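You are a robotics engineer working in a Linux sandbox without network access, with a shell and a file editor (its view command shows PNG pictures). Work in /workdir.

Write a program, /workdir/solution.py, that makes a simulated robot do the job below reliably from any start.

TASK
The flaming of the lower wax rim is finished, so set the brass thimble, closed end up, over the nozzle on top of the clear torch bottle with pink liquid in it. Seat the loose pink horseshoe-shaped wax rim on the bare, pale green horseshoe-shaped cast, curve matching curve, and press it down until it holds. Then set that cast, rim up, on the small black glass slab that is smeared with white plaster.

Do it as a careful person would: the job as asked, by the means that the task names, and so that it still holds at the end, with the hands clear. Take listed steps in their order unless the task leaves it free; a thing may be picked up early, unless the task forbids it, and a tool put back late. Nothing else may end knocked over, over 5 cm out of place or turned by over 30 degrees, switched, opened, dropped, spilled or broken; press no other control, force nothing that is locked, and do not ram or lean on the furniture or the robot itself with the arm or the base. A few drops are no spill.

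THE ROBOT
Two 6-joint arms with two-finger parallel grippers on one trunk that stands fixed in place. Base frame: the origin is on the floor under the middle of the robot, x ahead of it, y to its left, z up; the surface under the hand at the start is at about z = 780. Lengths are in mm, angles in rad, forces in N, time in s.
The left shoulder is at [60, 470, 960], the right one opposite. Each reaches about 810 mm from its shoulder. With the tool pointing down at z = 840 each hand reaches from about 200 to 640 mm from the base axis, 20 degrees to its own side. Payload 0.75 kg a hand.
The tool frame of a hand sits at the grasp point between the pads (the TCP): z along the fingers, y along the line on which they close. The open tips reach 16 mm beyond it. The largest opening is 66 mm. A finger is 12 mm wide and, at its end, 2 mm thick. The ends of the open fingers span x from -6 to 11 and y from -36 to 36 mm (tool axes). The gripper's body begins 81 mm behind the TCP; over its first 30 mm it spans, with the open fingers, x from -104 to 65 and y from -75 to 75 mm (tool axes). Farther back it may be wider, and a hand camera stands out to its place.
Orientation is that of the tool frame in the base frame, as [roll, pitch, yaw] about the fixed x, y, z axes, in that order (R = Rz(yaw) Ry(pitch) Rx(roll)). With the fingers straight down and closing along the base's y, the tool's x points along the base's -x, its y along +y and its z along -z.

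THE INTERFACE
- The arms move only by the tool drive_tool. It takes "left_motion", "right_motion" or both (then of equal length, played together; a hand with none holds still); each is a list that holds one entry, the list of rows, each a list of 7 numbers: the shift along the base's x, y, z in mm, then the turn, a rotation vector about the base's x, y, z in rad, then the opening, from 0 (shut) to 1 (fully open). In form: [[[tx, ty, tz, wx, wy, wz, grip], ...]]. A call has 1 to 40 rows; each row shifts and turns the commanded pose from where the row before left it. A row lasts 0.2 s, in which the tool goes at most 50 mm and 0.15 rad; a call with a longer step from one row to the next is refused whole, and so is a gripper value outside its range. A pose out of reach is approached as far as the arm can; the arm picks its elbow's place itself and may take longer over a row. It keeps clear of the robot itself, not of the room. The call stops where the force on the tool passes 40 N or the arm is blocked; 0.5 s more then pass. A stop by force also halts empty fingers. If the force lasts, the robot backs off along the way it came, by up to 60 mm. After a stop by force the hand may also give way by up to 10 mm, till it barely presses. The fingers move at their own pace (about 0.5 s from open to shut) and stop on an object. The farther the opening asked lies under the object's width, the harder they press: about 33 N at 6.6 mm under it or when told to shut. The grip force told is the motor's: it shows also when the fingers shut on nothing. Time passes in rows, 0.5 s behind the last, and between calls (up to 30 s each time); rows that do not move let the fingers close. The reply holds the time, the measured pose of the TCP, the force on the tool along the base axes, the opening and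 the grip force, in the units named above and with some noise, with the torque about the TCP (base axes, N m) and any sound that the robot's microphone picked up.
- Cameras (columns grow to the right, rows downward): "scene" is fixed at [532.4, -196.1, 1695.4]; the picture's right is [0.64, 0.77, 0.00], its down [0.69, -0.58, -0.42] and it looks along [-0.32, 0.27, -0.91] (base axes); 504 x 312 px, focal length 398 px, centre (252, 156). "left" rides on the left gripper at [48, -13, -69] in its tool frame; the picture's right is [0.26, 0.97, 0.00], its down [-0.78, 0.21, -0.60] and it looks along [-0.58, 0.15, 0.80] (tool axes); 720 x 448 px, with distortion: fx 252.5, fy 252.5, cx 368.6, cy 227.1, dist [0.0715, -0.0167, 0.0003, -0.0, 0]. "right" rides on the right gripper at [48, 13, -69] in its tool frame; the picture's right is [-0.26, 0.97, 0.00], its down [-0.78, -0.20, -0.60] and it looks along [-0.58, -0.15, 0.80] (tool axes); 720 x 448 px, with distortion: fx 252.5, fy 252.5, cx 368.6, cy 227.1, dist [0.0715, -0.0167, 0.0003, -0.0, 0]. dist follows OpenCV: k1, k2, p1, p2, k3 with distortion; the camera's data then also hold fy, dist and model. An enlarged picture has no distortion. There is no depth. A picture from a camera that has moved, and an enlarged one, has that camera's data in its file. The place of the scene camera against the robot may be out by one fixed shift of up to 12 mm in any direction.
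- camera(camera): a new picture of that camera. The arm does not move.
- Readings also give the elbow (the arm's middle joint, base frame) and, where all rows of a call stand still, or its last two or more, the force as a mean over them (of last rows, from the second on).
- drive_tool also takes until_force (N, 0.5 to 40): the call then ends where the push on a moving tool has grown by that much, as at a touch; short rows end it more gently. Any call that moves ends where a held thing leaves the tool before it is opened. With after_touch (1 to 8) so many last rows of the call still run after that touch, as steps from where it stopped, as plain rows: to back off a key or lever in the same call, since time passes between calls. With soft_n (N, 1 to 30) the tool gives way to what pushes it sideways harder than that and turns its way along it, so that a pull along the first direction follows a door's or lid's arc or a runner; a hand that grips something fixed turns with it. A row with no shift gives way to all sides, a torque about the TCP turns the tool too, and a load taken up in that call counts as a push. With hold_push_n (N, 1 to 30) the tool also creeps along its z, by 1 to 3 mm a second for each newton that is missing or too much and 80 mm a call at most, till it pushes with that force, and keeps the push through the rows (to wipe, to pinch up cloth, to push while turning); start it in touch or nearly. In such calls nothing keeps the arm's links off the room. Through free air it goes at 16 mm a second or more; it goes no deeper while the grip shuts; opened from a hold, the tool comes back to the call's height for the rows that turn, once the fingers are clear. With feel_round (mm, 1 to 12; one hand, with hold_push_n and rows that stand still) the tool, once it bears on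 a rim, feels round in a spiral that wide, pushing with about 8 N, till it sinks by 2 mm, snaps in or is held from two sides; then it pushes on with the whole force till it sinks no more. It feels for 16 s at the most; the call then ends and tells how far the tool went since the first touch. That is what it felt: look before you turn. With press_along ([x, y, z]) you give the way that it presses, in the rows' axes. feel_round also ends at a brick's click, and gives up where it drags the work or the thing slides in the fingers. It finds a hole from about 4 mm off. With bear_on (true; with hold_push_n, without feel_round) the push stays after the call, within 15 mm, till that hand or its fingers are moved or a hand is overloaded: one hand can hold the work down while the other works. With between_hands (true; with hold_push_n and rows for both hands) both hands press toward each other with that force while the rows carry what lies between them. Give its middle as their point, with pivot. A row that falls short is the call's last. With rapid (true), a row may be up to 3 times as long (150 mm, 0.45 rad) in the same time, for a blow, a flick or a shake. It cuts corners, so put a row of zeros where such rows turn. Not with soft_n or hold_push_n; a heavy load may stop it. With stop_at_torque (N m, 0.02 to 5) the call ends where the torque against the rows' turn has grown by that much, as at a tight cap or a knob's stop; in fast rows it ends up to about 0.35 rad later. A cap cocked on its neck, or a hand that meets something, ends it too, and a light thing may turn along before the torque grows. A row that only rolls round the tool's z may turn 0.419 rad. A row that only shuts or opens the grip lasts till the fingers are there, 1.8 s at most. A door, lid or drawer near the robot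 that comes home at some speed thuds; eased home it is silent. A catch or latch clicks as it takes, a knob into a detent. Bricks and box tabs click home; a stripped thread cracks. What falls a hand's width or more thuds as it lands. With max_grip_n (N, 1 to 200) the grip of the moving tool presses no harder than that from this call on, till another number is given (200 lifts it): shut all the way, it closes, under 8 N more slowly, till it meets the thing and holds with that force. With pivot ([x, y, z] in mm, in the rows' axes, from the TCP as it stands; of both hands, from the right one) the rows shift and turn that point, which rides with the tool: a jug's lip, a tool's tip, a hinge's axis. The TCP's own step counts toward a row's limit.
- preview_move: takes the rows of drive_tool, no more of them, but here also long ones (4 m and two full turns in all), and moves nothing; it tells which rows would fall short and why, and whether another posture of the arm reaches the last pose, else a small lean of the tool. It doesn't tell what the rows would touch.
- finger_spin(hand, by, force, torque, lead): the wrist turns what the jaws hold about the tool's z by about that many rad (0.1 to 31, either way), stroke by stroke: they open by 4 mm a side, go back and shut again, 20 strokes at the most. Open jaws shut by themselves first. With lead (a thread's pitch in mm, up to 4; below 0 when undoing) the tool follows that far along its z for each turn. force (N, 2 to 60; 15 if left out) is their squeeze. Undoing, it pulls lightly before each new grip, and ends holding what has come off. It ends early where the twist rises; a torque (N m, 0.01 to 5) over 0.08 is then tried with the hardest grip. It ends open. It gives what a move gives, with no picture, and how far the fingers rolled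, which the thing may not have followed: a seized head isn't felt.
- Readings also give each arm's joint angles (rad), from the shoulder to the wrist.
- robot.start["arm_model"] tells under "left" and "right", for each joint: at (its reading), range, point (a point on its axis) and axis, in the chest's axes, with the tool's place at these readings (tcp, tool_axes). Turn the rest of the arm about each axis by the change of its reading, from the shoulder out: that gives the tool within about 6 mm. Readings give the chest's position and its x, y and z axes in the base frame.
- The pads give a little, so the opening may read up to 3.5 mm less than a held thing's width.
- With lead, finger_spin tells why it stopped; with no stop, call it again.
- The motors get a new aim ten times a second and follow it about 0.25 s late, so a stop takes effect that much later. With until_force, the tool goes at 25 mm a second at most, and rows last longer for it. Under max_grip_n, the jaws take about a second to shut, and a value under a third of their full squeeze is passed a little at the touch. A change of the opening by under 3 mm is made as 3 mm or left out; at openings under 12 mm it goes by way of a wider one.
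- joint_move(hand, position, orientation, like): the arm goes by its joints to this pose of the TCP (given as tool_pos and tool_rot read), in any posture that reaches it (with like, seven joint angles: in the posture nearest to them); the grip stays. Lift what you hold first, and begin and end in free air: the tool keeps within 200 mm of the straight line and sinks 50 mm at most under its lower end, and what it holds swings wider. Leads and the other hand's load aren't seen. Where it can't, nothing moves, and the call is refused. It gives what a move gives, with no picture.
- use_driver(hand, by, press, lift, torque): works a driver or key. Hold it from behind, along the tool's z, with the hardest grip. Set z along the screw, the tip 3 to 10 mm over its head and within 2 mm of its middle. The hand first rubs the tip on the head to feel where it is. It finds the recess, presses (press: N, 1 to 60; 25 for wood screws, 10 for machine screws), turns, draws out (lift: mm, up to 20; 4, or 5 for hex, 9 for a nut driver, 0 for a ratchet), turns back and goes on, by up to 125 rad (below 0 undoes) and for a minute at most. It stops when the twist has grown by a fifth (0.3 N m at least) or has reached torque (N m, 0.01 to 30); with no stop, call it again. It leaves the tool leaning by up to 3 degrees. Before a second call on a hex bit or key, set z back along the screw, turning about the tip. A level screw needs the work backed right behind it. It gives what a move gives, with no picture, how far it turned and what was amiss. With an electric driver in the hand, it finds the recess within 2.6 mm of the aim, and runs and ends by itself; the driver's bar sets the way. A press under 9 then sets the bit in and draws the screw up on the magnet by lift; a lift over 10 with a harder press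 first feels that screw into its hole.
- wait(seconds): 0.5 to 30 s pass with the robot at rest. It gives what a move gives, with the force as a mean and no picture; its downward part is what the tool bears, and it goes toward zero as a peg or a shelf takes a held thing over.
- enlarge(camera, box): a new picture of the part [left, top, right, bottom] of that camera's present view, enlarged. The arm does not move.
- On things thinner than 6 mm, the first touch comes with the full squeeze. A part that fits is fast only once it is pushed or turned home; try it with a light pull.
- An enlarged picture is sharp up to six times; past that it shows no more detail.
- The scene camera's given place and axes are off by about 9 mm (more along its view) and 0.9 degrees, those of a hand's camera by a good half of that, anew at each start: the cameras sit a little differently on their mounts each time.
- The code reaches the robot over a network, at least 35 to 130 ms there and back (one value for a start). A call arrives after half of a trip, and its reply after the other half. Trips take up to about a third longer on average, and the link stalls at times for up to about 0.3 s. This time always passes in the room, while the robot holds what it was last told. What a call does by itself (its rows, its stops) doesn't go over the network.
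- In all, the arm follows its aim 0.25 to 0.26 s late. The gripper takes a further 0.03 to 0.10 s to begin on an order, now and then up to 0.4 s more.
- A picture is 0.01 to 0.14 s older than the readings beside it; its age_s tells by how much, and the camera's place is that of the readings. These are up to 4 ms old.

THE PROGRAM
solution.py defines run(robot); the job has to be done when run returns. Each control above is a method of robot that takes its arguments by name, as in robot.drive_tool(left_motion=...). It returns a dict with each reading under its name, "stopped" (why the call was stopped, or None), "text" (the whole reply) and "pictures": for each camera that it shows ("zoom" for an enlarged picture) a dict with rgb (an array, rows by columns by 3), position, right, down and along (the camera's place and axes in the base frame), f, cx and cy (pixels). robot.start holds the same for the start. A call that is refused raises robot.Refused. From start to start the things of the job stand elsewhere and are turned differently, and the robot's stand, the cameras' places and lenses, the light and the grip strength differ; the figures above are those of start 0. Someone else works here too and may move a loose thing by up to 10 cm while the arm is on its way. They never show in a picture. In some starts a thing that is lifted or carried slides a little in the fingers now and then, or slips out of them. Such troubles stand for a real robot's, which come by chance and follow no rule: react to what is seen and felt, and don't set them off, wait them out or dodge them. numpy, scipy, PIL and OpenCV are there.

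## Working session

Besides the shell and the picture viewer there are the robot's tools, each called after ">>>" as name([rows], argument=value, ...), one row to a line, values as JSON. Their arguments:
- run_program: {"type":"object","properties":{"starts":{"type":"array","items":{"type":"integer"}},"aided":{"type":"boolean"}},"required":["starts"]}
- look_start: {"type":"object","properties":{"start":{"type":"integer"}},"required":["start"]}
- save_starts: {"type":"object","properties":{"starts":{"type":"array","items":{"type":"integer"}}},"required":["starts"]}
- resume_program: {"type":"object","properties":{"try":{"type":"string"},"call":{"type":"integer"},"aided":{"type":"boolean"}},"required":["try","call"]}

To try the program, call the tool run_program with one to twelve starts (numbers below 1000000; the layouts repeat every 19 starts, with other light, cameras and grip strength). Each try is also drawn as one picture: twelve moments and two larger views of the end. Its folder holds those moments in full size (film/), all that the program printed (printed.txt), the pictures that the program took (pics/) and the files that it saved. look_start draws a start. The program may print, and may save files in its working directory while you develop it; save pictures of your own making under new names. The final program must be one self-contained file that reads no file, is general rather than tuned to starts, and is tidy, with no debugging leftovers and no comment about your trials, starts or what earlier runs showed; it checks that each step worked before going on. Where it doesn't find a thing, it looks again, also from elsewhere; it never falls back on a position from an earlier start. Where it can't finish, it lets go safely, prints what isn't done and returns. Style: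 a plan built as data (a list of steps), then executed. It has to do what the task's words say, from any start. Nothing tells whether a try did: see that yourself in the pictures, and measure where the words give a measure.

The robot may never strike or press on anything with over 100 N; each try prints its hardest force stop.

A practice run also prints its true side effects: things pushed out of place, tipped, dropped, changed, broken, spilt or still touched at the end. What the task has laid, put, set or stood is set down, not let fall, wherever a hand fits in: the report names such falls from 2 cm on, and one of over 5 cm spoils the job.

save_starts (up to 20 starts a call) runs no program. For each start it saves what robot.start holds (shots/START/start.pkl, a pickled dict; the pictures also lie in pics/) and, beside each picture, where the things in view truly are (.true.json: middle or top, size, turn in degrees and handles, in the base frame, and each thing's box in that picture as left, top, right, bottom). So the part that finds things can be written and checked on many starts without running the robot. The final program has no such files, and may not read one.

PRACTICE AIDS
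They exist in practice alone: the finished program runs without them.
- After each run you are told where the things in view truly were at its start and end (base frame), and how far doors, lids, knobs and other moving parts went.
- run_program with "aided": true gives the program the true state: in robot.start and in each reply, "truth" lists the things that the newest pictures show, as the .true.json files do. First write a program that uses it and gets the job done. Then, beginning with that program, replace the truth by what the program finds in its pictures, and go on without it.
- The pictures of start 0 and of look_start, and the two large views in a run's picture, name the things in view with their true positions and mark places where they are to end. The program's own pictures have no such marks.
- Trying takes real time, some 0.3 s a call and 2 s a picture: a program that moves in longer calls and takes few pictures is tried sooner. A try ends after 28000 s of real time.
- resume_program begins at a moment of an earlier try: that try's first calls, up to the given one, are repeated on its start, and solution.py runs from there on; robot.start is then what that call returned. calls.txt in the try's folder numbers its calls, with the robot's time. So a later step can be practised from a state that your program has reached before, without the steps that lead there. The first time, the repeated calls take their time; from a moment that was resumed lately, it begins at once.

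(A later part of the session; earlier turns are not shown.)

```bash
cd /workdir; ls; wc -l src/*; cat src/a_head.py src/b_arm.py; cat dev/mk.sh dev/final.py
```

```text
__pycache__
dev
pics
runs
shots
solution.py
src
start0
   99 src/a_head.py
   63 src/b_arm.py
  106 src/d_vision.py
  245 src/e_models.py
  111 src/f_survey.py
  192 src/g_hand.py
  222 src/h_bench.py
  103 src/i_room.py
  421 src/j_worker.py
   86 src/k_plan.py
 1648 total
"""Caps the torch with the thimble, presses the wax rim onto the cast and sets the cast on the glass slab.

plan() lists the steps as data and a Worker carries them out. Each thing is found by fitting the outline of its
model to the pictures. All fits go into one survey, which also works out how far the cameras and the joints are
from their readings, so that a hand is steered by what its camera shows. Each step is checked before the next;
after a slip or a failed check, the things are sought again and what is left of the step is done anew.

Lengths are in mm, angles in rad and forces in N. Poses are 4 x 4 matrices, in the base frame unless said otherwise.
"""

import itertools
import math
import re
from collections import namedtuple

import cv2
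import numpy as np
from scipy.linalg import block_diag
from scipy.spatial.transform import Rotation

UP = np.array([0.0, 0.0, 1.0])
TABLE = 780.0
FULL_OPENING = 66.0
DOWNWARD = np.diag([-1.0, 1.0, -1.0, 1.0])


# ------------------------------------------------------------------ geometry

def turn(vector):
    """Rotation matrix of a rotation vector."""
    return cv2.Rodrigues(np.asarray(vector, float))[0]


def turn_vector(matrix):
    return Rotation.from_matrix(matrix).as_rotvec()


def frame(position=(0, 0, 0), rotation=np.eye(3)):
    pose = np.eye(4)
    pose[:3, :3], pose[:3, 3] = rotation, position
    return pose


def upright(x, y, z, yaw=0.0):
    return frame((x, y, z), turn(UP * yaw))


def small(vector):
    """Pose of a shift and a rotation vector."""
    return frame(vector[:3], turn(vector[3:]))


def difference(pose):
    """Shift and rotation vector of a pose."""
    return np.r_[pose[:3, 3], turn_vector(pose[:3, :3])]


def inverse(pose):
    return frame(-pose[:3, :3].T @ pose[:3, 3], pose[:3, :3].T)


def apply(pose, points):
    return np.asarray(points, float) @ pose[:3, :3].T + pose[:3, 3]


def twists(pose):
    """How small shifts and turns along a pose's own axes move everything that rides on it."""
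    rotation = pose[:3, :3]
    return np.block([[rotation, np.cross(pose[:3, 3], rotation.T).T], [np.zeros((3, 3)), rotation]])


def raised(pose, height):
    return frame(UP * height) @ pose


def yaw_of(pose):
    return math.atan2(pose[1, 0] - pose[0, 1], pose[0, 0] + pose[1, 1])


def tilt_of(pose):
    return math.acos(np.clip(pose[2, 2], -1, 1))


def wrapped(angle):
    return (angle + math.pi) % (2 * math.pi) - math.pi


def unit(vector):
    return vector / np.linalg.norm(vector, axis=-1, keepdims=True)


def angle_about(axis, a, b):
    """The turn about the axis that takes a toward b."""
    return math.atan2(np.linalg.det([axis, a, b]), a @ b - (a @ axis) * (b @ axis))


def pointing(heading, lean=0.0):
    """Tool rotation whose camera faces the heading, the fingers leaning that way from straight down."""
    return turn(UP * heading) @ turn([0, -lean, 0]) @ DOWNWARD[:3, :3]


# ------------------------------------------------------------------ the arms

class Kinematics:
    """One arm's six joints, the last three of which meet in the wrist."""

    JOINTS = [0, 1, 3, 4, 5, 6]

    def __init__(self, model, chest):
        self.rest = np.array(model["at"])[self.JOINTS]
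        self.limits = np.array(model["range"])[self.JOINTS]
        self.points = np.array(model["point"])[self.JOINTS] + chest
        self.axes = unit(np.array(model["axis"])[self.JOINTS])
        rotation = Rotation.from_matrix(np.array(model["tool_axes"]).T).as_matrix()
        self.tool = frame(np.array(model["tcp"]) + chest, rotation)
        self.shoulder, self.elbow, self.wrist = self.points[[1, 2, 4]]
        self.links = np.linalg.norm([self.elbow - self.shoulder, self.wrist - self.elbow], axis=1)

    def chain(self, joints):
        """How each link has moved from its place in the model."""
        moved = [np.eye(4)]
        for axis, point, angle in zip(self.axes, self.points, joints - self.rest):
            rotation = turn(axis * angle)
            moved.append(moved[-1] @ frame(point - rotation @ point, rotation))
        return moved[1:]

    def forward(self, joints):
        return self.chain(joints)[-1] @ self.tool

    def reach(self, joints):
        """How far out from the first joint's axis and how high the tool is."""
        place = self.forward(joints)[:3, 3] - self.points[0]
        return np.array([np.linalg.norm(place[:2]), place[2]])

    def twists(self, joints):
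        """How each joint moves everything that rides on the tool."""
        chain = self.chain(joints)
        axes = np.array([link[:3, :3] @ axis for link, axis in zip(chain, self.axes)])
        points = np.array([apply(link, point) for link, point in zip(chain, self.points)])
        return np.vstack([np.cross(points, axes).T, axes.T])

    def solve(self, pose):
        """Joint angles for a tool pose with the elbow up; None beyond the arm's length."""
        motion = pose @ inverse(self.tool)
        reach, first = apply(motion, self.wrist) - self.shoulder, self.wrist - self.shoulder
        upper, fore = self.links
        bend = [(v @ v - upper ** 2 - fore ** 2) / (2 * upper * fore) for v in (reach, first)]
        if abs(bend[0]) >= 1:
            return None
        a = self.axes
        q = np.zeros(6)
        q[0] = angle_about(a[0], first, reach)
        q[2] = math.acos(bend[0]) - math.acos(bend[1])
        bent = self.elbow - self.shoulder + turn(a[2] * q[2]) @ (self.wrist - self.elbow)
        q[1] = angle_about(a[1], bent, turn(-a[0] * q[0]) @ reach)
        rest = (turn(a[0] * q[0]) @ turn(a[1] * q[1]) @ turn(a[2] * q[2])).T @ motion[:3, :3]
        along = rest @ a[5]
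        offset = angle_about(a[4], a[3], a[5])
        q[4] = math.copysign(math.acos(np.clip(a[3] @ along, -1, 1)), offset) - offset
        q[3] = angle_about(a[3], turn(a[4] * q[4]) @ a[5], along)
        q[5] = angle_about(a[5], a[4], (turn(a[3] * q[3]) @ turn(a[4] * q[4])).T @ rest @ a[4])
        return wrapped(q + self.rest)
cd /workdir; cat src/[a-y]*.py $1 dev/hook.py > solution.py; python3 -m py_compile solution.py
import glob,re,ast,collections
s=''.join(open(f).read() for f in sorted(glob.glob('/workdir/src/[a-y]*.py')))
s=''.join(l for l in s.splitlines(True) if not re.match(r' *LOG\(',l))
assert 'LOG' not in s
open('/workdir/solution.py','w').write(s)
t=ast.parse(s); used=collections.Counter()
for n in ast.walk(t):
    if isinstance(n,ast.Name) and isinstance(n.ctx,ast.Load): used[n.id]+=1
    if isinstance(n,ast.Attribute) and isinstance(n.ctx,ast.Load): used[n.attr]+=1
for n in ast.walk(t):
    if isinstance(n,(ast.FunctionDef,ast.ClassDef)) and not used[n.name] and not n.name.startswith('__'): print('unused def',n.name)
    if isinstance(n,ast.Name) and isinstance(n.ctx,ast.Store) and not used[n.id] and n.id!='_': print('unused name',n.id,n.lineno)
    if isinstance(n,ast.Attribute) and isinstance(n.ctx,ast.Store) and not used[n.attr]: print('unused attr',n.attr,n.lineno)
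    if isinstance(n,ast.FunctionDef):
        ld={m.id for m in ast.walk(n) if isinstance(m,ast.Name) and isinstance(m.ctx,ast.Load)}
        for v in {m.id for m in ast.walk(n) if isinstance(m,ast.Name) and isinstance(m.ctx,ast.Store)}|{a.arg for a in n.args.args}:
            if v not in ld and v not in('_','self'): print('unused local',v,'in',n.name)
print(len(s.splitlines()),'lines, longest',max(map(len,s.splitlines())))
```

```bash
cd /workdir; cat src/k_plan.py
```

```text
# ------------------------------------------------------------------ the job

def seats_on_slab():
    """For each turn that has one, the best place at which the cast stands well inside the slab and off the lump."""
    (low, high), seats = (LUMP.min((0, 1))[:2], LUMP.max((0, 1))[:2]), []
    places = np.mgrid[-32:0:2, -18:12:2].reshape(2, -1).T
    for yaw in ALL_ROUND:
        points = apply(upright(0, 0, 0, yaw), all_points(CAST))
        spread = points[:, :2] + places[:, None]
        edge = (SLAB_SIZE[:2] / 2 - np.abs(spread[:, points[:, 2] < 1])).min((1, 2))
        gap = np.linalg.norm(spread - np.clip(spread, low, high), axis=2).min(1)
        margins = np.minimum(edge, gap)
        if margins.max() > 4.5:
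            seats.append(upright(*places[margins.argmax()], SLAB_SIZE[2], yaw))
    return seats


RIM_SEAT = frame((-0.2, -3.0, 13.0))
ON_ITS_SIDE = Cup(frame((-17.0, 0, 14.45), turn([0, math.pi / 2, 0])), "toppled thimble", math.pi)
ON_ITS_HEAD = Cup(frame((0, 0, 34.0), turn([0, math.pi, 0])), "thimble", 0.0)
MODELS = {"thimble": THIMBLE, "torch": TORCH, "rim": RIM, "cast": CAST, "slab": SLAB}
LATER_MODELS = {"cast with the rim": joined(RIM, RIM_SEAT, CAST),
                "toppled thimble": tumbled(THIMBLE, ON_ITS_SIDE, level=14.0, turn_step=15),
                "upturned thimble": tumbled(THIMBLE, ON_ITS_HEAD)}


def thimble_grips():
    """Leaning so that the camera sees its side; as a spare, with less opening and leaning either way."""
    grip = Grip([(UP * 15, heading) for heading in ALL_ROUND], (0.1, 0.0, 0.25, 0.4, 0.55, 0.7), FULL_OPENING, 29.0, 26)
    return [grip], [grip._replace(leans=(0.0, 0.3, 0.6, -0.3, -0.6), opening=46.0, drawback=2.0)]


def tipping(words, thing, height, half_length):
    """The step that takes the tumbled thimble aslant and tips it so far that it settles on its next face."""
    ways, short = [(UP * height, heading) for heading in (0.0, math.pi)], 0.25
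    from_above = Grip(ways, (0.0, 0.3, -0.3, 0.6), 50.0, 29.0, 26)
    aslant = [from_above._replace(holds=ways[:1], leans=(-0.6, -0.52, -0.68)),
              from_above._replace(holds=ways[1:], leans=(0.72, 0.62, 0.82))]
    middle = UP * (half_length * math.cos(short) + height * math.sin(short))
    tipped = frame(middle, turn([0, short - math.pi / 2, 0])) @ frame(UP * -height)
    seats = [each @ tipped for each in ANY_TURN]
    return Step(words, thing, "bench", aslant, [from_above], seats, spare_seats=ANY_TURN[2::4])


def rim_grips(seat):
    """Across both arms of a rim that lies in this seat; as a spare, by its wall. Softly, as wax cracks.

    The pads cover its widest place, since its taper would push it out of them. Fingers that lean far hold it
    higher up, so that the corners of their tips stay off its sloping foot.
    """
    sides, wall = (math.pi / 2, -math.pi / 2), apply(seat, horseshoe(RIM_CURVE, (-0.85, 0.85), [(-1, 15.5), (0, 15.5)]))
    low, high = ([(apply(seat, point), side) for side in sides] for point in ((0, 18, 15.5), (0, 15, 18)))
    facing_ends, facing_bend = ([(middle, angle_about(UP, np.eye(3)[0], outer - middle) + side * np.sign(middle[0]))
                                 for middle, outer in wall] for side in sides)
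    return ([Grip(low, (0.2, 0.05, -0.1, -0.25, -0.4, 0.32), FULL_OPENING, 52.0, 13),
             Grip(high, (0.45, 0.58, 0.7), FULL_OPENING, 52.0, 13, 0.3)],
            [Grip(facing_ends, (0.0, 0.15, 0.3, 0.45, 0.58, -0.2, -0.4, -0.6), 32.0, 12.0, 11, 2.0),
             Grip(facing_bend, (0.0, -0.15, -0.3, 0.2, 0.4, 0.6, 0.75), 32.0, 12.0, 11, 2.0)])


def plan():
    return [
        Step("set the thimble over the torch's nozzle", "thimble", "torch", *thimble_grips(),
             [upright(0, 0, 128.5, yaw) for yaw in ALL_ROUND], (39, 20), 6.0,
             remedies=[tipping("lay the thimble on its side", "upturned thimble", 17.0, 14.45),
                       tipping("stand the thimble up", "toppled thimble", 14.45, 17.0)]),
        Step("seat the rim on the cast and press it until it holds", "rim", "cast", *rim_grips(np.eye(4)),
             [RIM_SEAT], (22, 10), 5.0, whole="cast with the rim"),
        Step("set the cast on the slab", "cast with the rim", "slab", *rim_grips(RIM_SEAT),
             seats_on_slab(), (22, 12), 7.0),
    ]


def run(robot):
    steps, worker = plan(), Worker(robot, {**MODELS, **LATER_MODELS})
    worker.persist(worker.look_round, MODELS)
    if worker.persist(worker.advance, steps):
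        worker.review(steps)
        if worker.persist(worker.advance, steps):
            return
    worker.persist(worker.wind_up, steps)
    for step in steps:
        if step.words not in worker.done:
            print("Not done:", step.words)
```

```bash
cd /workdir; cat src/j_worker.py
```

```text
# ------------------------------------------------------------------ handling the things

# The holds at which the fingers may take a thing (a point and a heading each), their leans with the best first,
# their opening beforehand, the width and the force with which they then hold it, and a cost for a poor hold.
Grip = namedtuple("Grip", "holds leans opening width force drawback", defaults=[0.0])

ALL_ROUND = np.radians(np.arange(0, 360, 15))
ANY_TURN = [upright(0, 0, 0, yaw) for yaw in ALL_ROUND[::3]]

# A thing goes onto a target, into one of the seats given in the target's frame. It is carried by one of the grips.
# The spare grips and seats serve to set it aside, out of a tight spot. It comes down through the heights in turn
# and may end so many mm beside its seat. If the two make a whole, it is pressed home. The remedies are steps that
# right it if it has tumbled.
Step = namedtuple("Step", "words thing target grips spare_grips seats heights tolerance whole remedies spare_seats",
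                  defaults=[[], ANY_TURN, (20,), 20.0, None, [], ANY_TURN])

PINCH = np.array([1.0, 0.0, 11.0])
SIDESTEPS = [np.zeros(3)] + [turn(UP * angle) @ [radius, 0, 0] for radius in (30, 60) for angle in ALL_ROUND[::3]]
WELL_INSIDE = 345.0
SPARE_SPOTS = [frame((WELL_INSIDE + x, y, 0)) for x in (0, 45) for y in range(-160, 161, 40)]
ELBOW_ROOM = 90.0
LOOKOUTS = [(330, 130, 1030), (450, 250, 1030), (270, 330, 1030)]
PRESS_FORCES = (5, 9, 13, 17, 21, 25)
OFFERS = 2
PATIENCE = 24


def backed(pose, length):
    return pose @ frame(UP * -length)


class Worker:
    """Carries out steps, by sight."""

    def __init__(self, robot, models):
        self.robot, self.ear, self.offers = robot, Ear(), 0
        self.parked, self.doubtful, self.done = set(), set(), set()
        self.hands = [Hand(robot, side, self.ear) for side in ("left", "right")]
        self.cameras = {hand: Camera(robot, hand.side, hand) for hand in self.hands}
        self.cameras[None] = Camera(robot, "scene")
        self.things = {name: Thing(name, model) for name, model in {**models, "bench": BENCH}.items()}
        self.things["bench"].assume(frame(UP * TABLE), play=FINGER_FIT)
        self.bench = Bench(list(self.things.values()))
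        self.first_shots = [camera.shot(robot.start["pictures"][camera.name]) for camera in self.cameras.values()]

    def look_round(self, names):
        """Calibrates the hands' cameras and looks for the things in the pictures of the start."""
        for hand, shot in zip(self.hands, self.first_shots):
            if not self.bench.calibrate(shot):
                self.park(hand)
                self.bench.calibrate(shot.camera.wide())
        for name in names:
            self.bench.search(self.first_shots, [self.things[name]], ())

    # ---- moving about

    def room(self, hand, ignored=(), width=None, brushed=()):
        things = [thing for thing in self.bench.things if thing not in ignored]
        return Room(hand, width or hand.width, things, brushed=brushed)

    def travel(self, hand, pose):
        others = [other for other in self.hands if other is not hand]
        self.parked.discard(hand)
        hand.follow(Room(hand, hand.width, self.bench.things, others).route(hand.joints_for(pose)))

    def rise(self, hand, level):
        height = level - hand.pose[2, 3]
        if height > 5:
            hand.follow(hand.swing(hand.joints, self.room(hand).lifted(hand.joints, height)))

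    def park(self, hand):
        if hand not in self.parked:
            self.travel(hand, frame((230, 330 * hand.sign, 1050), pointing(-0.6 * hand.sign)))
            self.parked.add(hand)

    def go_alone(self, hand, pose):
        for other in self.hands:
            if other is not hand:
                self.park(other)
        self.travel(hand, pose)

    def come_to_view(self, hand, pose, thing):
        """Goes to a pose, or so far beside it that the camera sees the thing well."""
        room, camera = self.room(hand), self.cameras[hand]
        steps = [step for step in SIDESTEPS if step[0] > -1 or pose[0, 3] + step[0] > WELL_INSIDE]
        costs = [(room.cost(frame(step) @ pose), step) for step in steps]
        views = [(self.bench.in_view(camera, frame(step) @ pose, thing), cost, step)
                 for cost, step in costs if cost < math.inf]
        if not views:
            raise Trouble(f"the {hand.side} hand cannot get near the {thing.name}")
        most = max(seen for seen, _, _ in views) + 1.0
        merits = [min(seen / most, 0.85) - 0.05 * cost - 0.003 * np.linalg.norm(step) for seen, cost, step in views]
        _, _, step = views[np.argmax(merits)]
        LOG("view", thing.name, step, most)
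        self.go_alone(hand, frame(step) @ pose)

    # ---- looking

    def locate(self, things, hints=()):
        """Searches for any of the things: from where the hands are, then from higher up, then from elsewhere."""
        for level in (TABLE + 90, TABLE + 230):
            for hand in self.hands:
                self.rise(hand, level)
            if self.bench.search([camera.wide() for camera in self.cameras.values()], things, hints):
                return True
        for x, y, z in LOOKOUTS:
            for hand in self.hands:
                self.go_alone(hand, frame((x, y * hand.sign, z), pointing(-0.5 * hand.sign, 0.55)))
                if self.bench.search([self.cameras[hand].wide(), self.cameras[None].wide()], things, hints):
                    return True
        return False

    def inspect(self, thing):
        """Looks from near by how a thing lies; at a cup's end, to tell which way round it is."""
        cup, middle, views = thing.model.cup, apply(thing.pose, UP * thing.model.level), []
        for hand in self.hands:
            room = self.room(hand)
            for heading, lean in itertools.product(ALL_ROUND[::2], (0.1, 0.5)):
                pose = backed(frame(middle, pointing(heading, lean)), 90.0)
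                sight = unit(middle - (pose @ self.cameras[hand].mount.pose)[:3, 3])
                facing = abs(sight @ ((thing.pose @ cup.frame)[:3, 2] if cup else UP))
                views.append((room.cost(pose) - 12 * min(facing, 0.7), hand, pose))
        cost, hand, pose = min(views, key=lambda view: view[0])
        if cost == math.inf:
            self.bench.forget(thing)
            raise Trouble(f"no hand can get near the {thing.name}")
        self.go_alone(hand, pose)
        shot = self.cameras[hand].close_up([thing], 20.0)
        if not self.bench.spot(shot, thing, least=self.bench.GOOD):
            self.bench.forget(thing)
            raise Trouble(f"the {thing.name} is not where it was")
        self.doubtful.clear()
        if cup and wrong_way_round(shot.picture, relation(shot.chain, thing.chain())[0] @ cup.frame):
            pose = thing.pose @ upright(0, 0, 0, cup.turn)
            self.bench.forget(thing)
            self.things[cup.reverse].assume(pose, play=FALLEN)

    def find_both(self, step):
        """Finds whichever of a step's two things is missing; one may lie on the other, or have tumbled."""
        thing, target, seat = self.things[step.thing], self.things[step.target], step.seats[0]
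        tumbled_forms = [self.things[remedy.thing] for remedy in step.remedies]
        for forms, other, link in (([thing, *tumbled_forms], target, seat), ([target], thing, inverse(seat))):
            if not any(form.place for form in forms):
                self.doubtful.update(form for form in forms if form.model.cup or form.play is FALLEN)
                hints = [other.pose @ link] if other.place and not other.bearer else []
                if not self.locate(forms, [hint for hint in hints if hint[2, 3] > TABLE - 5]):
                    raise Trouble(f"the {forms[0].name} is nowhere to be seen", PATIENCE // 3)
            for form in forms:
                if form.place and form in self.doubtful:
                    self.inspect(form)

    def look(self, hand, *things):
        """Fits anew those of the things that a hand's camera should see; gives those that it did see."""
        camera = self.cameras[hand]
        if hand.grip == 0 and not hand.holding():
            raise Trouble(f"the {hand.side} hand has lost its hold")
        if self.ear.last == "pop":
            raise Trouble("a joint has popped apart")
        things = [thing for thing in things if self.bench.in_view(camera, hand.pose, thing) > 60]
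        shot = things and camera.close_up(things, 16.0)
        seen = [thing for thing in things if self.bench.spot(shot, thing)]
        for thing in things:
            if thing not in seen and thing.bearer is not hand:
                self.bench.forget(thing)
                raise Trouble(f"the {thing.name} is not where it was")
        return seen

    def align(self, hand, goal, things, tolerance):
        """Glides to a goal that is worked out anew after each look at the things."""
        for _ in range(4):
            hand.glide(goal())
            self.look(hand, *things)
            miss = difference(inverse(hand.pose) @ goal())
            LOG("align", miss * [1, 1, 1, 57, 57, 57])
            if np.abs(miss * [1, 1, 0.6, 25, 25, 25]).max() < tolerance:
                return

    def seated(self, step):
        """Whether the thing is in one of its seats."""
        thing, target = self.things[step.thing], self.things[step.target]
        for seat in step.seats:
            miss = inverse(target.pose @ seat) @ thing.pose
            if (np.linalg.norm(miss[:2, 3]) < step.tolerance and abs(miss[2, 3]) < 3.5 and tilt_of(miss) < 0.11
                    and abs(yaw_of(miss)) < 0.2):
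                return True
        return False

    def under(self, thing):
        """The things on which a thing lies."""
        return [other for other in self.bench.things if other.place and other is not thing
                and other.pose[2, 3] < thing.pose[2, 3] - 3 and np.linalg.norm((other.pose - thing.pose)[:2, 3]) < 50]

    # ---- choosing

    def on_free_bench(self, step):
        """The step with its seats repeated all over the free part of the bench that both hands reach."""
        thing = self.things[step.thing]
        others = [other for other in self.bench.things if other.place and other is not thing]
        taken = np.vstack([apply(other.pose, other.bulk) for other in others])
        free = np.array([np.linalg.norm((taken - spot[:3, 3])[:, :2], axis=1).min(initial=ELBOW_ROOM)
                         * (np.linalg.norm((thing.pose - spot)[:2, 3]) > 30) for spot in SPARE_SPOTS])
        spots = [spot for spot, space in zip(SPARE_SPOTS, free) if space >= 0.9 * free.max()]
        return step._replace(seats=[spot @ seat for spot in spots for seat in step.seats])

    def set_aside(self, step):
        """Sets a step's thing down on the bench, by any of its grips."""
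        aside = Step("set aside", step.thing, "bench", step.grips + step.spare_grips, seats=step.spare_seats)
        self.carry_out(self.on_free_bench(aside))

    def best_seat(self, room, step, grasp, bound=math.inf):
        """The cost of the easiest seat for a thing held in a grasp, and that seat."""
        best = (bound, None)
        for seat in step.seats:
            cost = room.cost(self.things[step.target].pose @ seat @ grasp, best[0], step.heights[0])
            best = (cost, seat) if cost < best[0] else best
        return best

    def best_grasp(self, step):
        """The hand, the grip and the tool's pose in the thing's frame that suit both ends of a step best."""
        thing, target, best = self.things[step.thing], self.things[step.target], (math.inf, None, None, None)
        for grip in step.grips:
            for hand in self.hands:
                fetch = self.room(hand, [thing], grip.opening, self.under(thing))
                deliver = self.room(hand, [thing, target], grip.opening)
                for lean in grip.leans:
                    grasps = [frame(point, pointing(heading, lean)) @ frame(-PINCH) for point, heading in grip.holds]
                    drawback = grip.drawback + 2 * (lean - grip.leans[0]) ** 2
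                    costs = [fetch.cost(thing.pose @ grasp, best[0] - drawback, 40.0) + drawback for grasp in grasps]
                    for k in np.argsort(costs)[:2]:
                        if costs[k] < best[0]:
                            cost, seat = self.best_seat(deliver, step, grasps[k], best[0] - costs[k])
                            best = best if seat is None else (costs[k] + cost, hand, grip, grasps[k])
        LOG("grasp", best[0], best[1] and (best[1].side, best[2].opening, (thing.pose @ best[3])[:3, 2] * 57))
        return best[1:]

    # ---- skills

    def take(self, hand, thing, grip, grasp):
        hand.open(grip.opening)
        self.align(hand, lambda: backed(thing.pose @ grasp, 32.0), [thing], 3.0)
        self.align(hand, lambda: thing.pose @ grasp, [thing], 2.0)
        hand.shut(grip.width, grip.force)
        LOG("width", hand.width, hand.squeeze)
        play = difference(inverse(hand.pose) @ thing.pose @ grasp) * [1, 0, 1, 0, 1, 0]
        thing.assume(hand.pose @ small(play) @ inverse(grasp), hand, GRIPPED)
        self.offers = 0
        if not hand.holding():
            raise Trouble(f"the fingers missed the {thing.name}")

    def set_down(self, hand, step, seat):
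        thing, target = self.things[step.thing], self.things[step.target]

        def goal(height):
            return raised(target.pose @ seat @ inverse(thing.place.pose), height)

        self.come_to_view(hand, goal(step.heights[0] + 12), target)
        self.look(hand, thing, target)
        for height in step.heights:
            self.align(hand, lambda: goal(height), [thing, target], 1.5)
        self.offers += 1
        hand.lower(goal(0))
        self.look(hand, thing, target)
        LOG("rel", difference(inverse(target.pose @ seat) @ thing.pose) * [1, 1, 1, 57, 57, 57])
        if step.target != "bench" and not self.seated(step):
            hand.glide(raised(hand.pose, step.heights[0]))
            raise Trouble(f"the {thing.name} did not come to rest on the {target.name}")

    def fasten(self, hand, step):
        """Presses the held thing home, then tries the joint with a light pull."""
        thing, target = self.things[step.thing], self.things[step.target]
        hand.press(thing.pose[:3, 3], PRESS_FORCES)
        self.look(hand, thing, target)
        LOG("rel", difference(inverse(target.pose @ step.seats[0]) @ thing.pose) * [1, 1, 1, 57, 57, 57])
        down, lying, floor = hand.pose, target.pose, target.pose[2, 3]
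        target.assume(lying, thing, JOINED)
        try:
            hand.glide(raised(down, 16.0))
            shot = self.cameras[hand].close_up([thing, target], 16.0)
            self.bench.spot(shot, thing)
            holds = hand.holding() and self.bench.spot(shot, target, may_have_moved=False)
            if holds:
                hand.lower(down)
                lying = target.pose
        finally:
            target.assume(upright(*lying[:2, 3], floor, yaw_of(lying)))
        if not holds:
            self.ear.last = None if hand.holding() else self.ear.last
            raise Trouble(f"the {thing.name} does not hold on the {target.name}")

    def let_go(self, hand, step):
        """Opens the hand, draws it back and looks whether the thing stays in its seat."""
        thing, target = self.things[step.thing], self.things[step.target]
        thing.assume(thing.pose, target, SET_DOWN)
        hand.open()
        hand.glide(backed(hand.pose, 55.0))
        seen = self.look(hand, target, thing)
        LOG("rel", difference(inverse(target.pose) @ thing.pose) * [1, 1, 1, 57, 57, 57])
        if step.target != "bench" and not (thing in seen and self.seated(step)):
            raise Trouble(f"the {thing.name} is not well seated on the {target.name}")

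    def fetch(self, step):
        """Takes the thing in the grasp that suits the step, unless it turns out to be in its seat already."""
        thing = self.things[step.thing]
        hand, grip, grasp = self.best_grasp(step)
        if hand is None and step.spare_grips:
            self.set_aside(step)
            hand, grip, grasp = self.best_grasp(step)
        if hand is None:
            self.bench.forget(thing)
            raise Trouble(f"no hand can take the {thing.name} to the {step.target}", PATIENCE // 6)
        self.come_to_view(hand, backed(thing.pose @ grasp, 70.0), thing)
        if thing in self.look(hand, thing, *self.under(thing)) and self.seated(step) and not step.whole:
            return
        self.take(hand, thing, grip, grasp)
        if not self.seated(step):
            hand.glide(raised(hand.pose, 25.0))
            self.look(hand, thing)

    def deliver(self, hand, step):
        """Brings the held thing to the easiest seat, or sets it aside if the grasp will not do."""
        thing, target = self.things[step.thing], self.things[step.target]
        _, seat = self.best_seat(self.room(hand, [target]), step, inverse(thing.place.pose))
        if step.spare_grips and (seat is None or self.offers >= OFFERS):
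            self.set_aside(step)
            raise Trouble(f"the {thing.name} has to be taken anew")
        if seat is None:
            raise Trouble(f"the {hand.side} hand cannot set the {thing.name} down")
        self.set_down(hand, step, seat)

    def carry_out(self, step):
        """Does what is left to do of a step."""
        thing, target = self.things[step.thing], self.things[step.target]
        self.find_both(step)
        for remedy in step.remedies:
            if self.things[remedy.thing].place:
                self.carry_out(self.on_free_bench(remedy))
                self.bench.forget(self.things[remedy.thing])
                raise Trouble(f"the {thing.name} had tumbled")
        if thing.bearer not in self.hands:
            self.fetch(step)
        if thing.bearer in self.hands:
            hand = thing.bearer
            if not self.seated(step):
                self.deliver(hand, step)
            if step.whole:
                self.fasten(hand, step)
            self.let_go(hand, step)
        if step.whole:
            self.things[step.whole].assume(target.pose)
            self.bench.forget(target)

    # ---- seeing the job through

    def notice_losses(self):
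        """Opens a hand that has lost its hold and lifts it clear."""
        for hand in self.hands:
            if hand.grip == 0 and not hand.holding():
                self.bench.forget(hand)
                hand.open()
                self.rise(hand, hand.pose[2, 3] + 45)

    def come_apart(self, step):
        """Whether a whole has popped apart or is to be seen no more; if so, its parts count singly again."""
        thing, target, whole = (self.things[name] for name in (step.thing, step.target, step.whole))
        if self.ear.last != "pop" and (whole.place or self.locate([whole])):
            return False
        thing.play = target.play = FALLEN
        if whole.bearer in self.hands:
            thing.assume(whole.pose @ step.seats[0], whole.bearer, GRIPPED)
        self.bench.forget(whole)
        thing.hints = target.hints = whole.hints
        self.ear.last = None
        return True

    def advance(self, steps):
        """Does, in their order, the steps that are not done or have come undone, and draws the hands clear."""
        self.notice_losses()
        for number, step in enumerate(steps):
            if step.whole and step.words in self.done and self.come_apart(step):
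                self.done -= {later.words for later in steps[number:]}
        if self.ear.last == "pop":
            self.ear.last = None
        for step in steps:
            if step.words not in self.done:
                self.carry_out(step)
                self.done.add(step.words)
        for hand in self.hands:
            self.park(hand)

    def review(self, steps):
        """Strikes off again each step whose thing the scene camera does not show where it was set."""
        for step in (each for each in steps if not each.whole):
            thing = self.things[step.thing]
            if not self.bench.spot(self.cameras[None].close_up([thing], 20.0), thing):
                self.bench.forget(thing)
            if not (thing.place and self.seated(step)):
                self.done.remove(step.words)

    def wind_up(self, steps):
        """Sets down what a hand still holds and draws the hands clear."""
        self.notice_losses()
        for step in [each for step in steps for each in (step, *step.remedies)]:
            if self.things[step.thing].bearer in self.hands:
                self.set_aside(step)
        for hand in self.hands:
            self.park(hand)

    def persist(self, action, argument):
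        """Repeats an action that runs into trouble; tells whether it came off in the end."""
        patience = PATIENCE
        while patience > 0:
            try:
                action(argument)
                return True
            except (Trouble, self.robot.Refused) as trouble:
                LOG("TROUBLE", trouble)
                print(trouble)
                patience -= trouble.weight if isinstance(trouble, Trouble) else 1
        return False
```

```bash
cd /workdir; cat src/i_room.py src/h_bench.py
```

```text
# ------------------------------------------------------------------ keeping clear of things

class Room:
    """What one hand, with whatever it holds, has to keep clear of; some things it may all but brush."""

    # Boxes in the tool frame: the gripper's body, wrist, drive and camera, and a finger from its inner face outward.
    GRIPPER = np.array([[(-28, -76, -110), (28, 76, -62)], [(-36, -36, -230), (36, 36, -110)],
                        [(-110, -30, -132), (-30, 30, -81)], [(28, -25, -90), (67, 25, -58)]], float)
    FINGER = np.array([[(-10, 0, 0), (13, 9, 16)], [(-21, 0, -16), (18, 16, 0)], [(-26, 0, -28), (21, 22, -16)],
                       [(-30, 0, -40), (24, 27, -28)], [(-30, 0, -62), (28, 30, -40)]], float)
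    CORNERS = np.array([[(k >> axis) & 1 for axis in range(3)] for k in range(8)])
    STAND = np.array([(x, y, z, 8.0) for x, z in ((165, 852), (165, 810), (130, 852)) for y in range(-590, 591, 30)])
    FOREARM = 45.0

    def __init__(self, hand, width, things, other_hands=(), brushed=()):
        self.hand = hand
        finger = self.FINGER + [0, width / 2, 0]
        boxes, balls = [self.GRIPPER, finger, finger * [1, -1, 1]], [self.STAND, *map(self.balls_round, other_hands)]
        self.body, *tips = [np.where(self.CORNERS[:, None], part[:, 1], part[:, 0]).reshape(-1, 3) for part in boxes]
        for thing in things:
            if thing.rides_on(hand):
                points = apply(inverse(hand.pose) @ thing.pose, thing.bulk)
                tips.append(points)
                slices = np.array_split(points[np.argsort(points[:, 0])], 5)
                boxes.append([(part.min(0), part.max(0)) for part in slices])
            elif thing.place:
                radius = -5.0 if thing in brushed else 2.0
                balls.append(np.column_stack([apply(thing.pose, thing.bulk), np.full(len(thing.bulk), radius)]))
        self.low, self.high = np.sort(np.vstack(boxes), axis=1).swapaxes(0, 1)
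        self.balls, self.all_over = np.vstack(balls), np.vstack([self.body, *tips])

    @staticmethod
    def forearm(hand, joints):
        link = hand.kinematics.chain(joints)[2]
        return apply(link, [hand.kinematics.elbow, hand.kinematics.wrist])

    def balls_round(self, hand):
        along = [(0, 0, -20, 65), (-20, 0, -100, 100), (0, 0, -180, 55)]
        gripper = [(*apply(hand.pose, ball[:3]), ball[3]) for ball in along]
        return np.array(gripper + [(*point, 55) for point in np.linspace(*self.forearm(hand, hand.joints), 6)])

    def clearance(self, joints, at_work=False):
        """The least gap in a posture; at work, the fingers and their load may come down to the bench."""
        pose = self.hand.pose_at(joints)
        near = self.balls[np.linalg.norm(self.balls[:, :3] - apply(pose, UP * -90), axis=1) < self.balls[:, 3] + 210]
        points = apply(inverse(pose), near[:, :3])[:, None]
        gaps = np.linalg.norm(np.maximum(np.maximum(self.low - points, points - self.high), 0), axis=2) - near[:, 3:]
        elbow, wrist = self.forearm(self.hand, joints)
        share = np.clip((self.balls[:, :3] - elbow) @ (wrist - elbow) / self.hand.kinematics.links[1] ** 2, 0, 1)
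        arm = np.linalg.norm(self.balls[:, :3] - elbow - np.outer(share, wrist - elbow), axis=1) - self.balls[:, 3]
        lowest = apply(pose, self.body if at_work else self.all_over)[:, 2].min()
        return min(gaps.min(initial=100.0), arm.min() - self.FOREARM, lowest - TABLE)

    def strain(self, joints):
        """How awkward a posture is."""
        if joints is None or joints[2] < 0.55 or joints[4] < 0.22:
            return math.inf
        spare = np.minimum(joints - self.hand.kinematics.limits[:, 0], self.hand.kinematics.limits[:, 1] - joints)
        if spare.min() < 0.1:
            return math.inf
        return (6 * max(1.2 - joints[2], 0) ** 2 + 8 * max(0.65 - joints[4], 0) ** 2 + 0.4 * joints[3] ** 2
                + 0.03 * joints[5] ** 2 + 8 * (np.maximum(0.4 - spare, 0) ** 2).sum())

    def cost(self, pose, bound=math.inf, rise=0.0):
        """How awkward and how tight it is to work at a pose and at some height above it."""
        postures = [self.hand.joints_for(raised(pose, height)) for height in {0.0, rise}]
        strain = max(map(self.strain, postures))
        if strain >= bound:
            return math.inf
        gap = min(self.clearance(joints, at_work=True) for joints in postures)
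        return strain + (max(35 - gap, 0) / 15) ** 2 if gap > 7 else math.inf

    def lifted(self, joints, height):
        """A posture that much higher: straight above if the arm reaches there, else swung up from the shoulder."""
        above = self.hand.joints_for(raised(self.hand.pose_at(joints), height))
        return above if self.strain(above) < math.inf else joints + height * self.hand.LIFT

    def route(self, goal):
        """The lowest way to a posture that keeps clear of everything; near its ends, as clear as they are."""
        hand, start = self.hand, self.hand.joints
        heights = [hand.pose_at(joints)[2, 3] for joints in (start, goal)]
        ends = [(hand.pose_at(joints)[:3, 3], self.clearance(joints)) for joints in (start, goal)]
        least, best = math.inf, None
        for level in (0, *np.arange(min(heights) + 10, 1120, 10)):
            above = [self.lifted(joints, level - height) for joints, height in zip((start, goal), heights)
                     if level > height + 2]
            legs, lack = list(zip([start, *above], [*above, goal])), 0.0
            for joints in (joints for leg in legs for joints in hand.swing(*leg, 20.0)):
                place = hand.pose_at(joints)[:3, 3]
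                wanted = min(25.0, *(gap - 2 + 0.2 * np.linalg.norm((place - end)[:2]) for end, gap in ends))
                lack = max(lack, wanted - self.clearance(joints))
                if lack > least - 1:
                    break
            else:
                least, best = lack, legs
            if least < 1:
                break
        LOG("route", hand.side, max(hand.pose_at(leg[0])[2, 3] for leg in best), -least or 0, ends[0][1], ends[1][1])
        if least > 12:
            raise Trouble(f"the {hand.side} hand has no free way")
        return [joints for leg in best for joints in hand.swing(*leg)]


# ------------------------------------------------------------------ keeping track of the bench

class Thing:
    """Something with a model, which lies on the bench or rides on a hand or on another thing."""

    def __init__(self, name, model):
        self.name, self.model, self.bulk = name, model, bulk(model)
        self.bearer, self.place, self.play, self.hints = None, None, RESTING, []

    def base(self):
        return self.bearer.chain() if self.bearer else []

    def chain(self):
        return self.base() + [self.place]

    @property
    def pose(self):
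        return follow_chain(self.chain())[0]

    def rides_on(self, other):
        return self.bearer is other or isinstance(self.bearer, Thing) and self.bearer.rides_on(other)

    def fresh_place(self, relative):
        """A place on its bearer that is as yet unconfirmed; in a hand, it is the fingers that limit the play."""
        return Unknown(relative, self.play, inverse(relative) if isinstance(self.bearer, Hand) else np.eye(4))

    def loose_axes(self):
        """The axes about which it may have turned: the line between the pads, the vertical or, after a fall, any."""
        if isinstance(self.bearer, Hand):
            return [self.place.pose[1, :3]]
        level = [turn(UP * angle)[0] for angle in np.radians((0, 45, 90, 135)) if self.play is FALLEN]
        return [UP, *level] if self.model.turn_step else []

    def assume(self, pose, bearer=None, play=RESTING):
        """Takes it to be at a pose from now on, give or take the play."""
        self.bearer, self.play = bearer, play
        self.place = self.fresh_place(inverse(follow_chain(self.base())[0]) @ pose)


class Camera:
    """One of the robot's cameras, fixed in the room or riding on a hand."""

    def __init__(self, robot, name, hand=None):
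        self.robot, self.name, self.hand = robot, name, hand
        data = robot.start["pictures"][name]
        self.lens, told = Picture(data), told_place(data)
        self.mount = Unknown(inverse(hand.told) @ told, MOUNT) if hand else Unknown(told, SCENE_MOUNT)
        self.fingers = Unknown(DOWNWARD, FINGER_FIT)
        bench = Chart(inverse(told) @ frame((380, 0, TABLE)), 400, 8).points()[:, 35:66].reshape(-1, 3)
        pixels = self.lens.project(bench)
        pixels = pixels[self.lens.shows(pixels, self.blocked(self.lens, 8.0))]
        self.grey = np.exp([np.median(sample(colour, pixels[None])) for colour in self.lens.colours])

    def chain(self):
        return (self.hand.chain() if self.hand else []) + [self.mount]

    def blocked(self, picture, margin):
        """Mask of the pixels that the fingers hide, with a margin in mm."""
        mask = picture.blank()
        if self.hand:
            fingers(self.hand.width).parts[0].solid.cover(picture, inverse(self.mount.pose) @ self.fingers.pose, mask)
        return grown(mask, margin * picture.focal[0] / 100)

    def shot(self, data):
        if self.hand:
            self.hand.new_stance()
        return Shot(self, self.chain(), Picture(data, self.grey))

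    def wide(self):
        return self.shot(self.robot.camera(camera=self.name)["pictures"][self.name])

    def close_up(self, things, margin):
        """An enlarged picture of some things with a margin in mm; a wide one if they are out of view."""
        points = np.vstack([apply(relation(self.chain(), thing.chain())[0], thing.bulk) for thing in things])
        pixels, margin = self.lens.project(points), margin * self.lens.focal[0] / max(np.median(points[:, 2]), 50.0)
        low, high = np.maximum(pixels.min(0) - margin, 0), np.minimum(pixels.max(0) + margin, self.lens.size)
        if (high - low).min() < 16:
            return self.wide()
        return self.shot(self.robot.enlarge(camera=self.name, box=[int(v) for v in (*low, *high)])["pictures"]["zoom"])


Shot = namedtuple("Shot", "camera chain picture")
Find = namedtuple("Find", "merit contrast place fit")


def grown(mask, pixels):
    return cv2.dilate(mask, np.ones((2 * int(pixels) + 3,) * 2, np.uint8))


def on_bench(points, margin):
    return np.abs(points[..., 0] - 410) < 230 - margin


def distance(pose, thing):
    """How far the middle of a thing is from the camera in whose frame its pose is given."""
    return np.linalg.norm(apply(pose, UP * thing.model.level))


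class Bench:
    """Finds the things in pictures and keeps their places up to date."""

    FAIR, GOOD, SURE = 0.45, 0.68, 0.85
    SMALL_TURNS = (-0.1, 0.1, -0.2, 0.2, -0.33, 0.33, -0.5, 0.5)

    def __init__(self, things):
        self.things, self.survey = things, Survey()

    def calibrate(self, shot):
        """Finds how a hand's camera sits from the fingertips in its picture; tells whether they showed well."""
        camera, picture, model = shot.camera, shot.picture, fingers(shot.camera.hand.width)
        guess, spread = self.survey.expect([camera.mount], [camera.fingers])
        tips = [tube[0].mean(0) for tube in model.parts[0].solid.tubes]

        def fit_tips(pose, reaches):
            elsewhere = picture.blank() + 1
            for column, row in picture.project(apply(pose, tips)):
                cv2.circle(elsewhere, (int(column), int(row)), int(0.44 * picture.focal[0]), 0, cv2.FILLED)
            return trace(picture, elsewhere, model, pose, guess, spread, reaches)

        shifts = itertools.product((-4, 4), (-4, 4), (-9, 0, 9))
        rough = [fit_tips(frame(shift) @ guess, (8, 8, 5, 3.5)).pose for shift in shifts]
        fit = max((fit_tips(pose, (3, 2, 1.2, 1.2, *[0.8] * 5)) for pose in rough), key=lambda each: each.agreement)
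        LOG('fingers', camera.name, fit.agreement, fit.length, self.survey.surprise([camera.mount], [camera.fingers], fit))
        if fit.agreement > self.GOOD:
            self.survey.add([camera.mount], [camera.fingers], fit)
        return fit.agreement > self.GOOD

    @staticmethod
    def hidden(camera, eye, picture, thing, poses):
        """Mask of what hides a thing: the fingers and what stands higher, or level with it and nearer.

        The poses of the things are in the frame of the camera, whose own pose is the eye.
        """
        mask = picture.blank()
        for other, pose in poses.items():
            higher = eye[2, :3] @ (pose - poses[thing])[:3, 3]
            if pose[2, 3] > 0 and (higher > 3 or higher > -3 and distance(pose, other) < distance(poses[thing], thing)):
                for part in other.model.parts:
                    part.solid.cover(picture, pose, mask)
        return grown(mask, picture.focal[0] / 150) | camera.blocked(picture, 1.2)

    def in_view(self, camera, tool, thing):
        """The length of a thing's outline that a hand's camera would see from a tool pose."""
        eyes = [pose @ camera.mount.pose for pose in (tool, camera.hand.pose)]
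        poses = {other: inverse(eyes[other.rides_on(camera.hand)]) @ other.pose for other in self.things if other.place}
        mask = self.hidden(camera, eyes[0], camera.lens, thing, poses)
        return sum(part.solid.outline(camera.lens, poses[thing], mask)[2].sum() for part in thing.model.parts)

    def examine(self, shot, thing, place, turns=(), reach=0.0):
        """Fits a thing at a place, or within reach of it in the best of some turns."""
        guess, spread = self.survey.expect(shot.chain, thing.base() + [place])
        if guess[2, 3] < 20 or inverse(guess)[2, 3] < thing.model.level + 10:
            return Find(0.0, 0.0, place, None)
        poses = {other: relation(shot.chain, other.chain())[0] for other in self.things if other.place}
        eye, contrast, pose = follow_chain(shot.chain)[0], 0.0, guess
        hidden = self.hidden(shot.camera, eye, shot.picture, thing, {**poses, thing: guess})
        if reach:
            trials = [guess @ frame(rotation=turn(by)) for by in turns]
            contrast, pose = match(shot.picture, hidden, thing.model, trials, reach)
        if reach and thing.bearer is None:
            found = eye @ pose
            place = thing.fresh_place(upright(*found[:2, 3], place.guess[2, 3], yaw_of(found)))
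            guess, spread = self.survey.expect(shot.chain, [place])
        fit = trace(shot.picture, hidden, thing.model, pose, guess, spread)
        LOG('examine', shot, hidden, thing, fit, contrast)
        return Find(fit.agreement * min(fit.length / 45, 1.0), contrast, place, fit)

    def spot(self, shot, thing, reach=15.0, least=FAIR, may_have_moved=True):
        """Looks for a thing about where it was, and takes a good find into the survey."""
        place = thing.fresh_place(thing.place.pose)
        find = self.examine(shot, thing, place)
        if find.merit < self.SURE:
            turns = [np.zeros(3)] + [axis * angle for axis in thing.loose_axes() for angle in self.SMALL_TURNS]
            find = max(find, self.examine(shot, thing, place, turns, reach), key=lambda each: each.merit)
        if find.merit < least:
            LOG('reject', thing, shot, find)
            return False
        surprise = self.survey.surprise(shot.chain, thing.chain(), find.fit)
        if surprise > 5:
            if not may_have_moved or find.merit < self.GOOD:
                LOG('reject', thing, shot, find)
                return False
            thing.place = find.place
        self.survey.add(shot.chain, thing.chain(), find.fit)
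        LOG('accept', thing, shot, find, surprise)
        return True

    def scan(self, shot, thing, hints):
        """How well a picture shows a thing at the likeliest places on the bench, and at some hinted ones."""
        eye, model = follow_chain(shot.chain)[0], thing.model
        turns = [UP * math.radians(angle) for angle in range(0, 360, model.turn_step or 360)]
        plane = inverse(eye) @ frame((400, 0, TABLE + min(model.level, 40)))
        places = patches(shot.picture, shot.camera.blocked(shot.picture, 1.2), model, plane,
                         lambda points: on_bench(apply(eye, points), 0.0), 4)
        poses = [upright(x, y, TABLE) for x, y, _ in apply(eye, places)] + [*thing.hints, *hints]
        reach = 55.0 if model is SLAB else 25.0
        finds = [self.examine(shot, thing, thing.fresh_place(pose), turns, reach) for pose in poses]
        return [find for find in finds if on_bench(find.place.pose[:3, 3], 25.0)]

    def forget(self, thing):
        """Gives up the place of a thing and of what rides on it or on a hand, but for a hint where to look again."""
        lost = {other: other.pose for other in self.things if other.place and (other is thing or other.rides_on(thing))}
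        for other, pose in lost.items():
            other.hints = [upright(*pose[:2, 3], TABLE)]
            other.bearer, other.place, other.play = None, None, FALLEN if other.bearer else other.play

    def search(self, shots, things, hints):
        """Looks all over some pictures for any of the things; a find counts once an enlarged picture bears it out."""
        finds = [(min(find.contrast, 0.6) * find.merit ** 2, find, shot, thing)
                 for thing in things for shot in shots for find in self.scan(shot, thing, hints)]
        for score, find, shot, thing in sorted(finds, key=lambda entry: -entry[0])[:3 * len(things)]:
            thing.place = find.place
            LOG("candidate", thing.name, shot.camera.name, score, find.merit, find.place.pose[:2, 3])
            if score > 0.13 and self.spot(shot.camera.close_up([thing], 20.0), thing, least=self.GOOD):
                for other in shots:
                    if other is not shot:
                        self.spot(other, thing, 45.0, may_have_moved=False)
                return True
            thing.place = None
        return False
```

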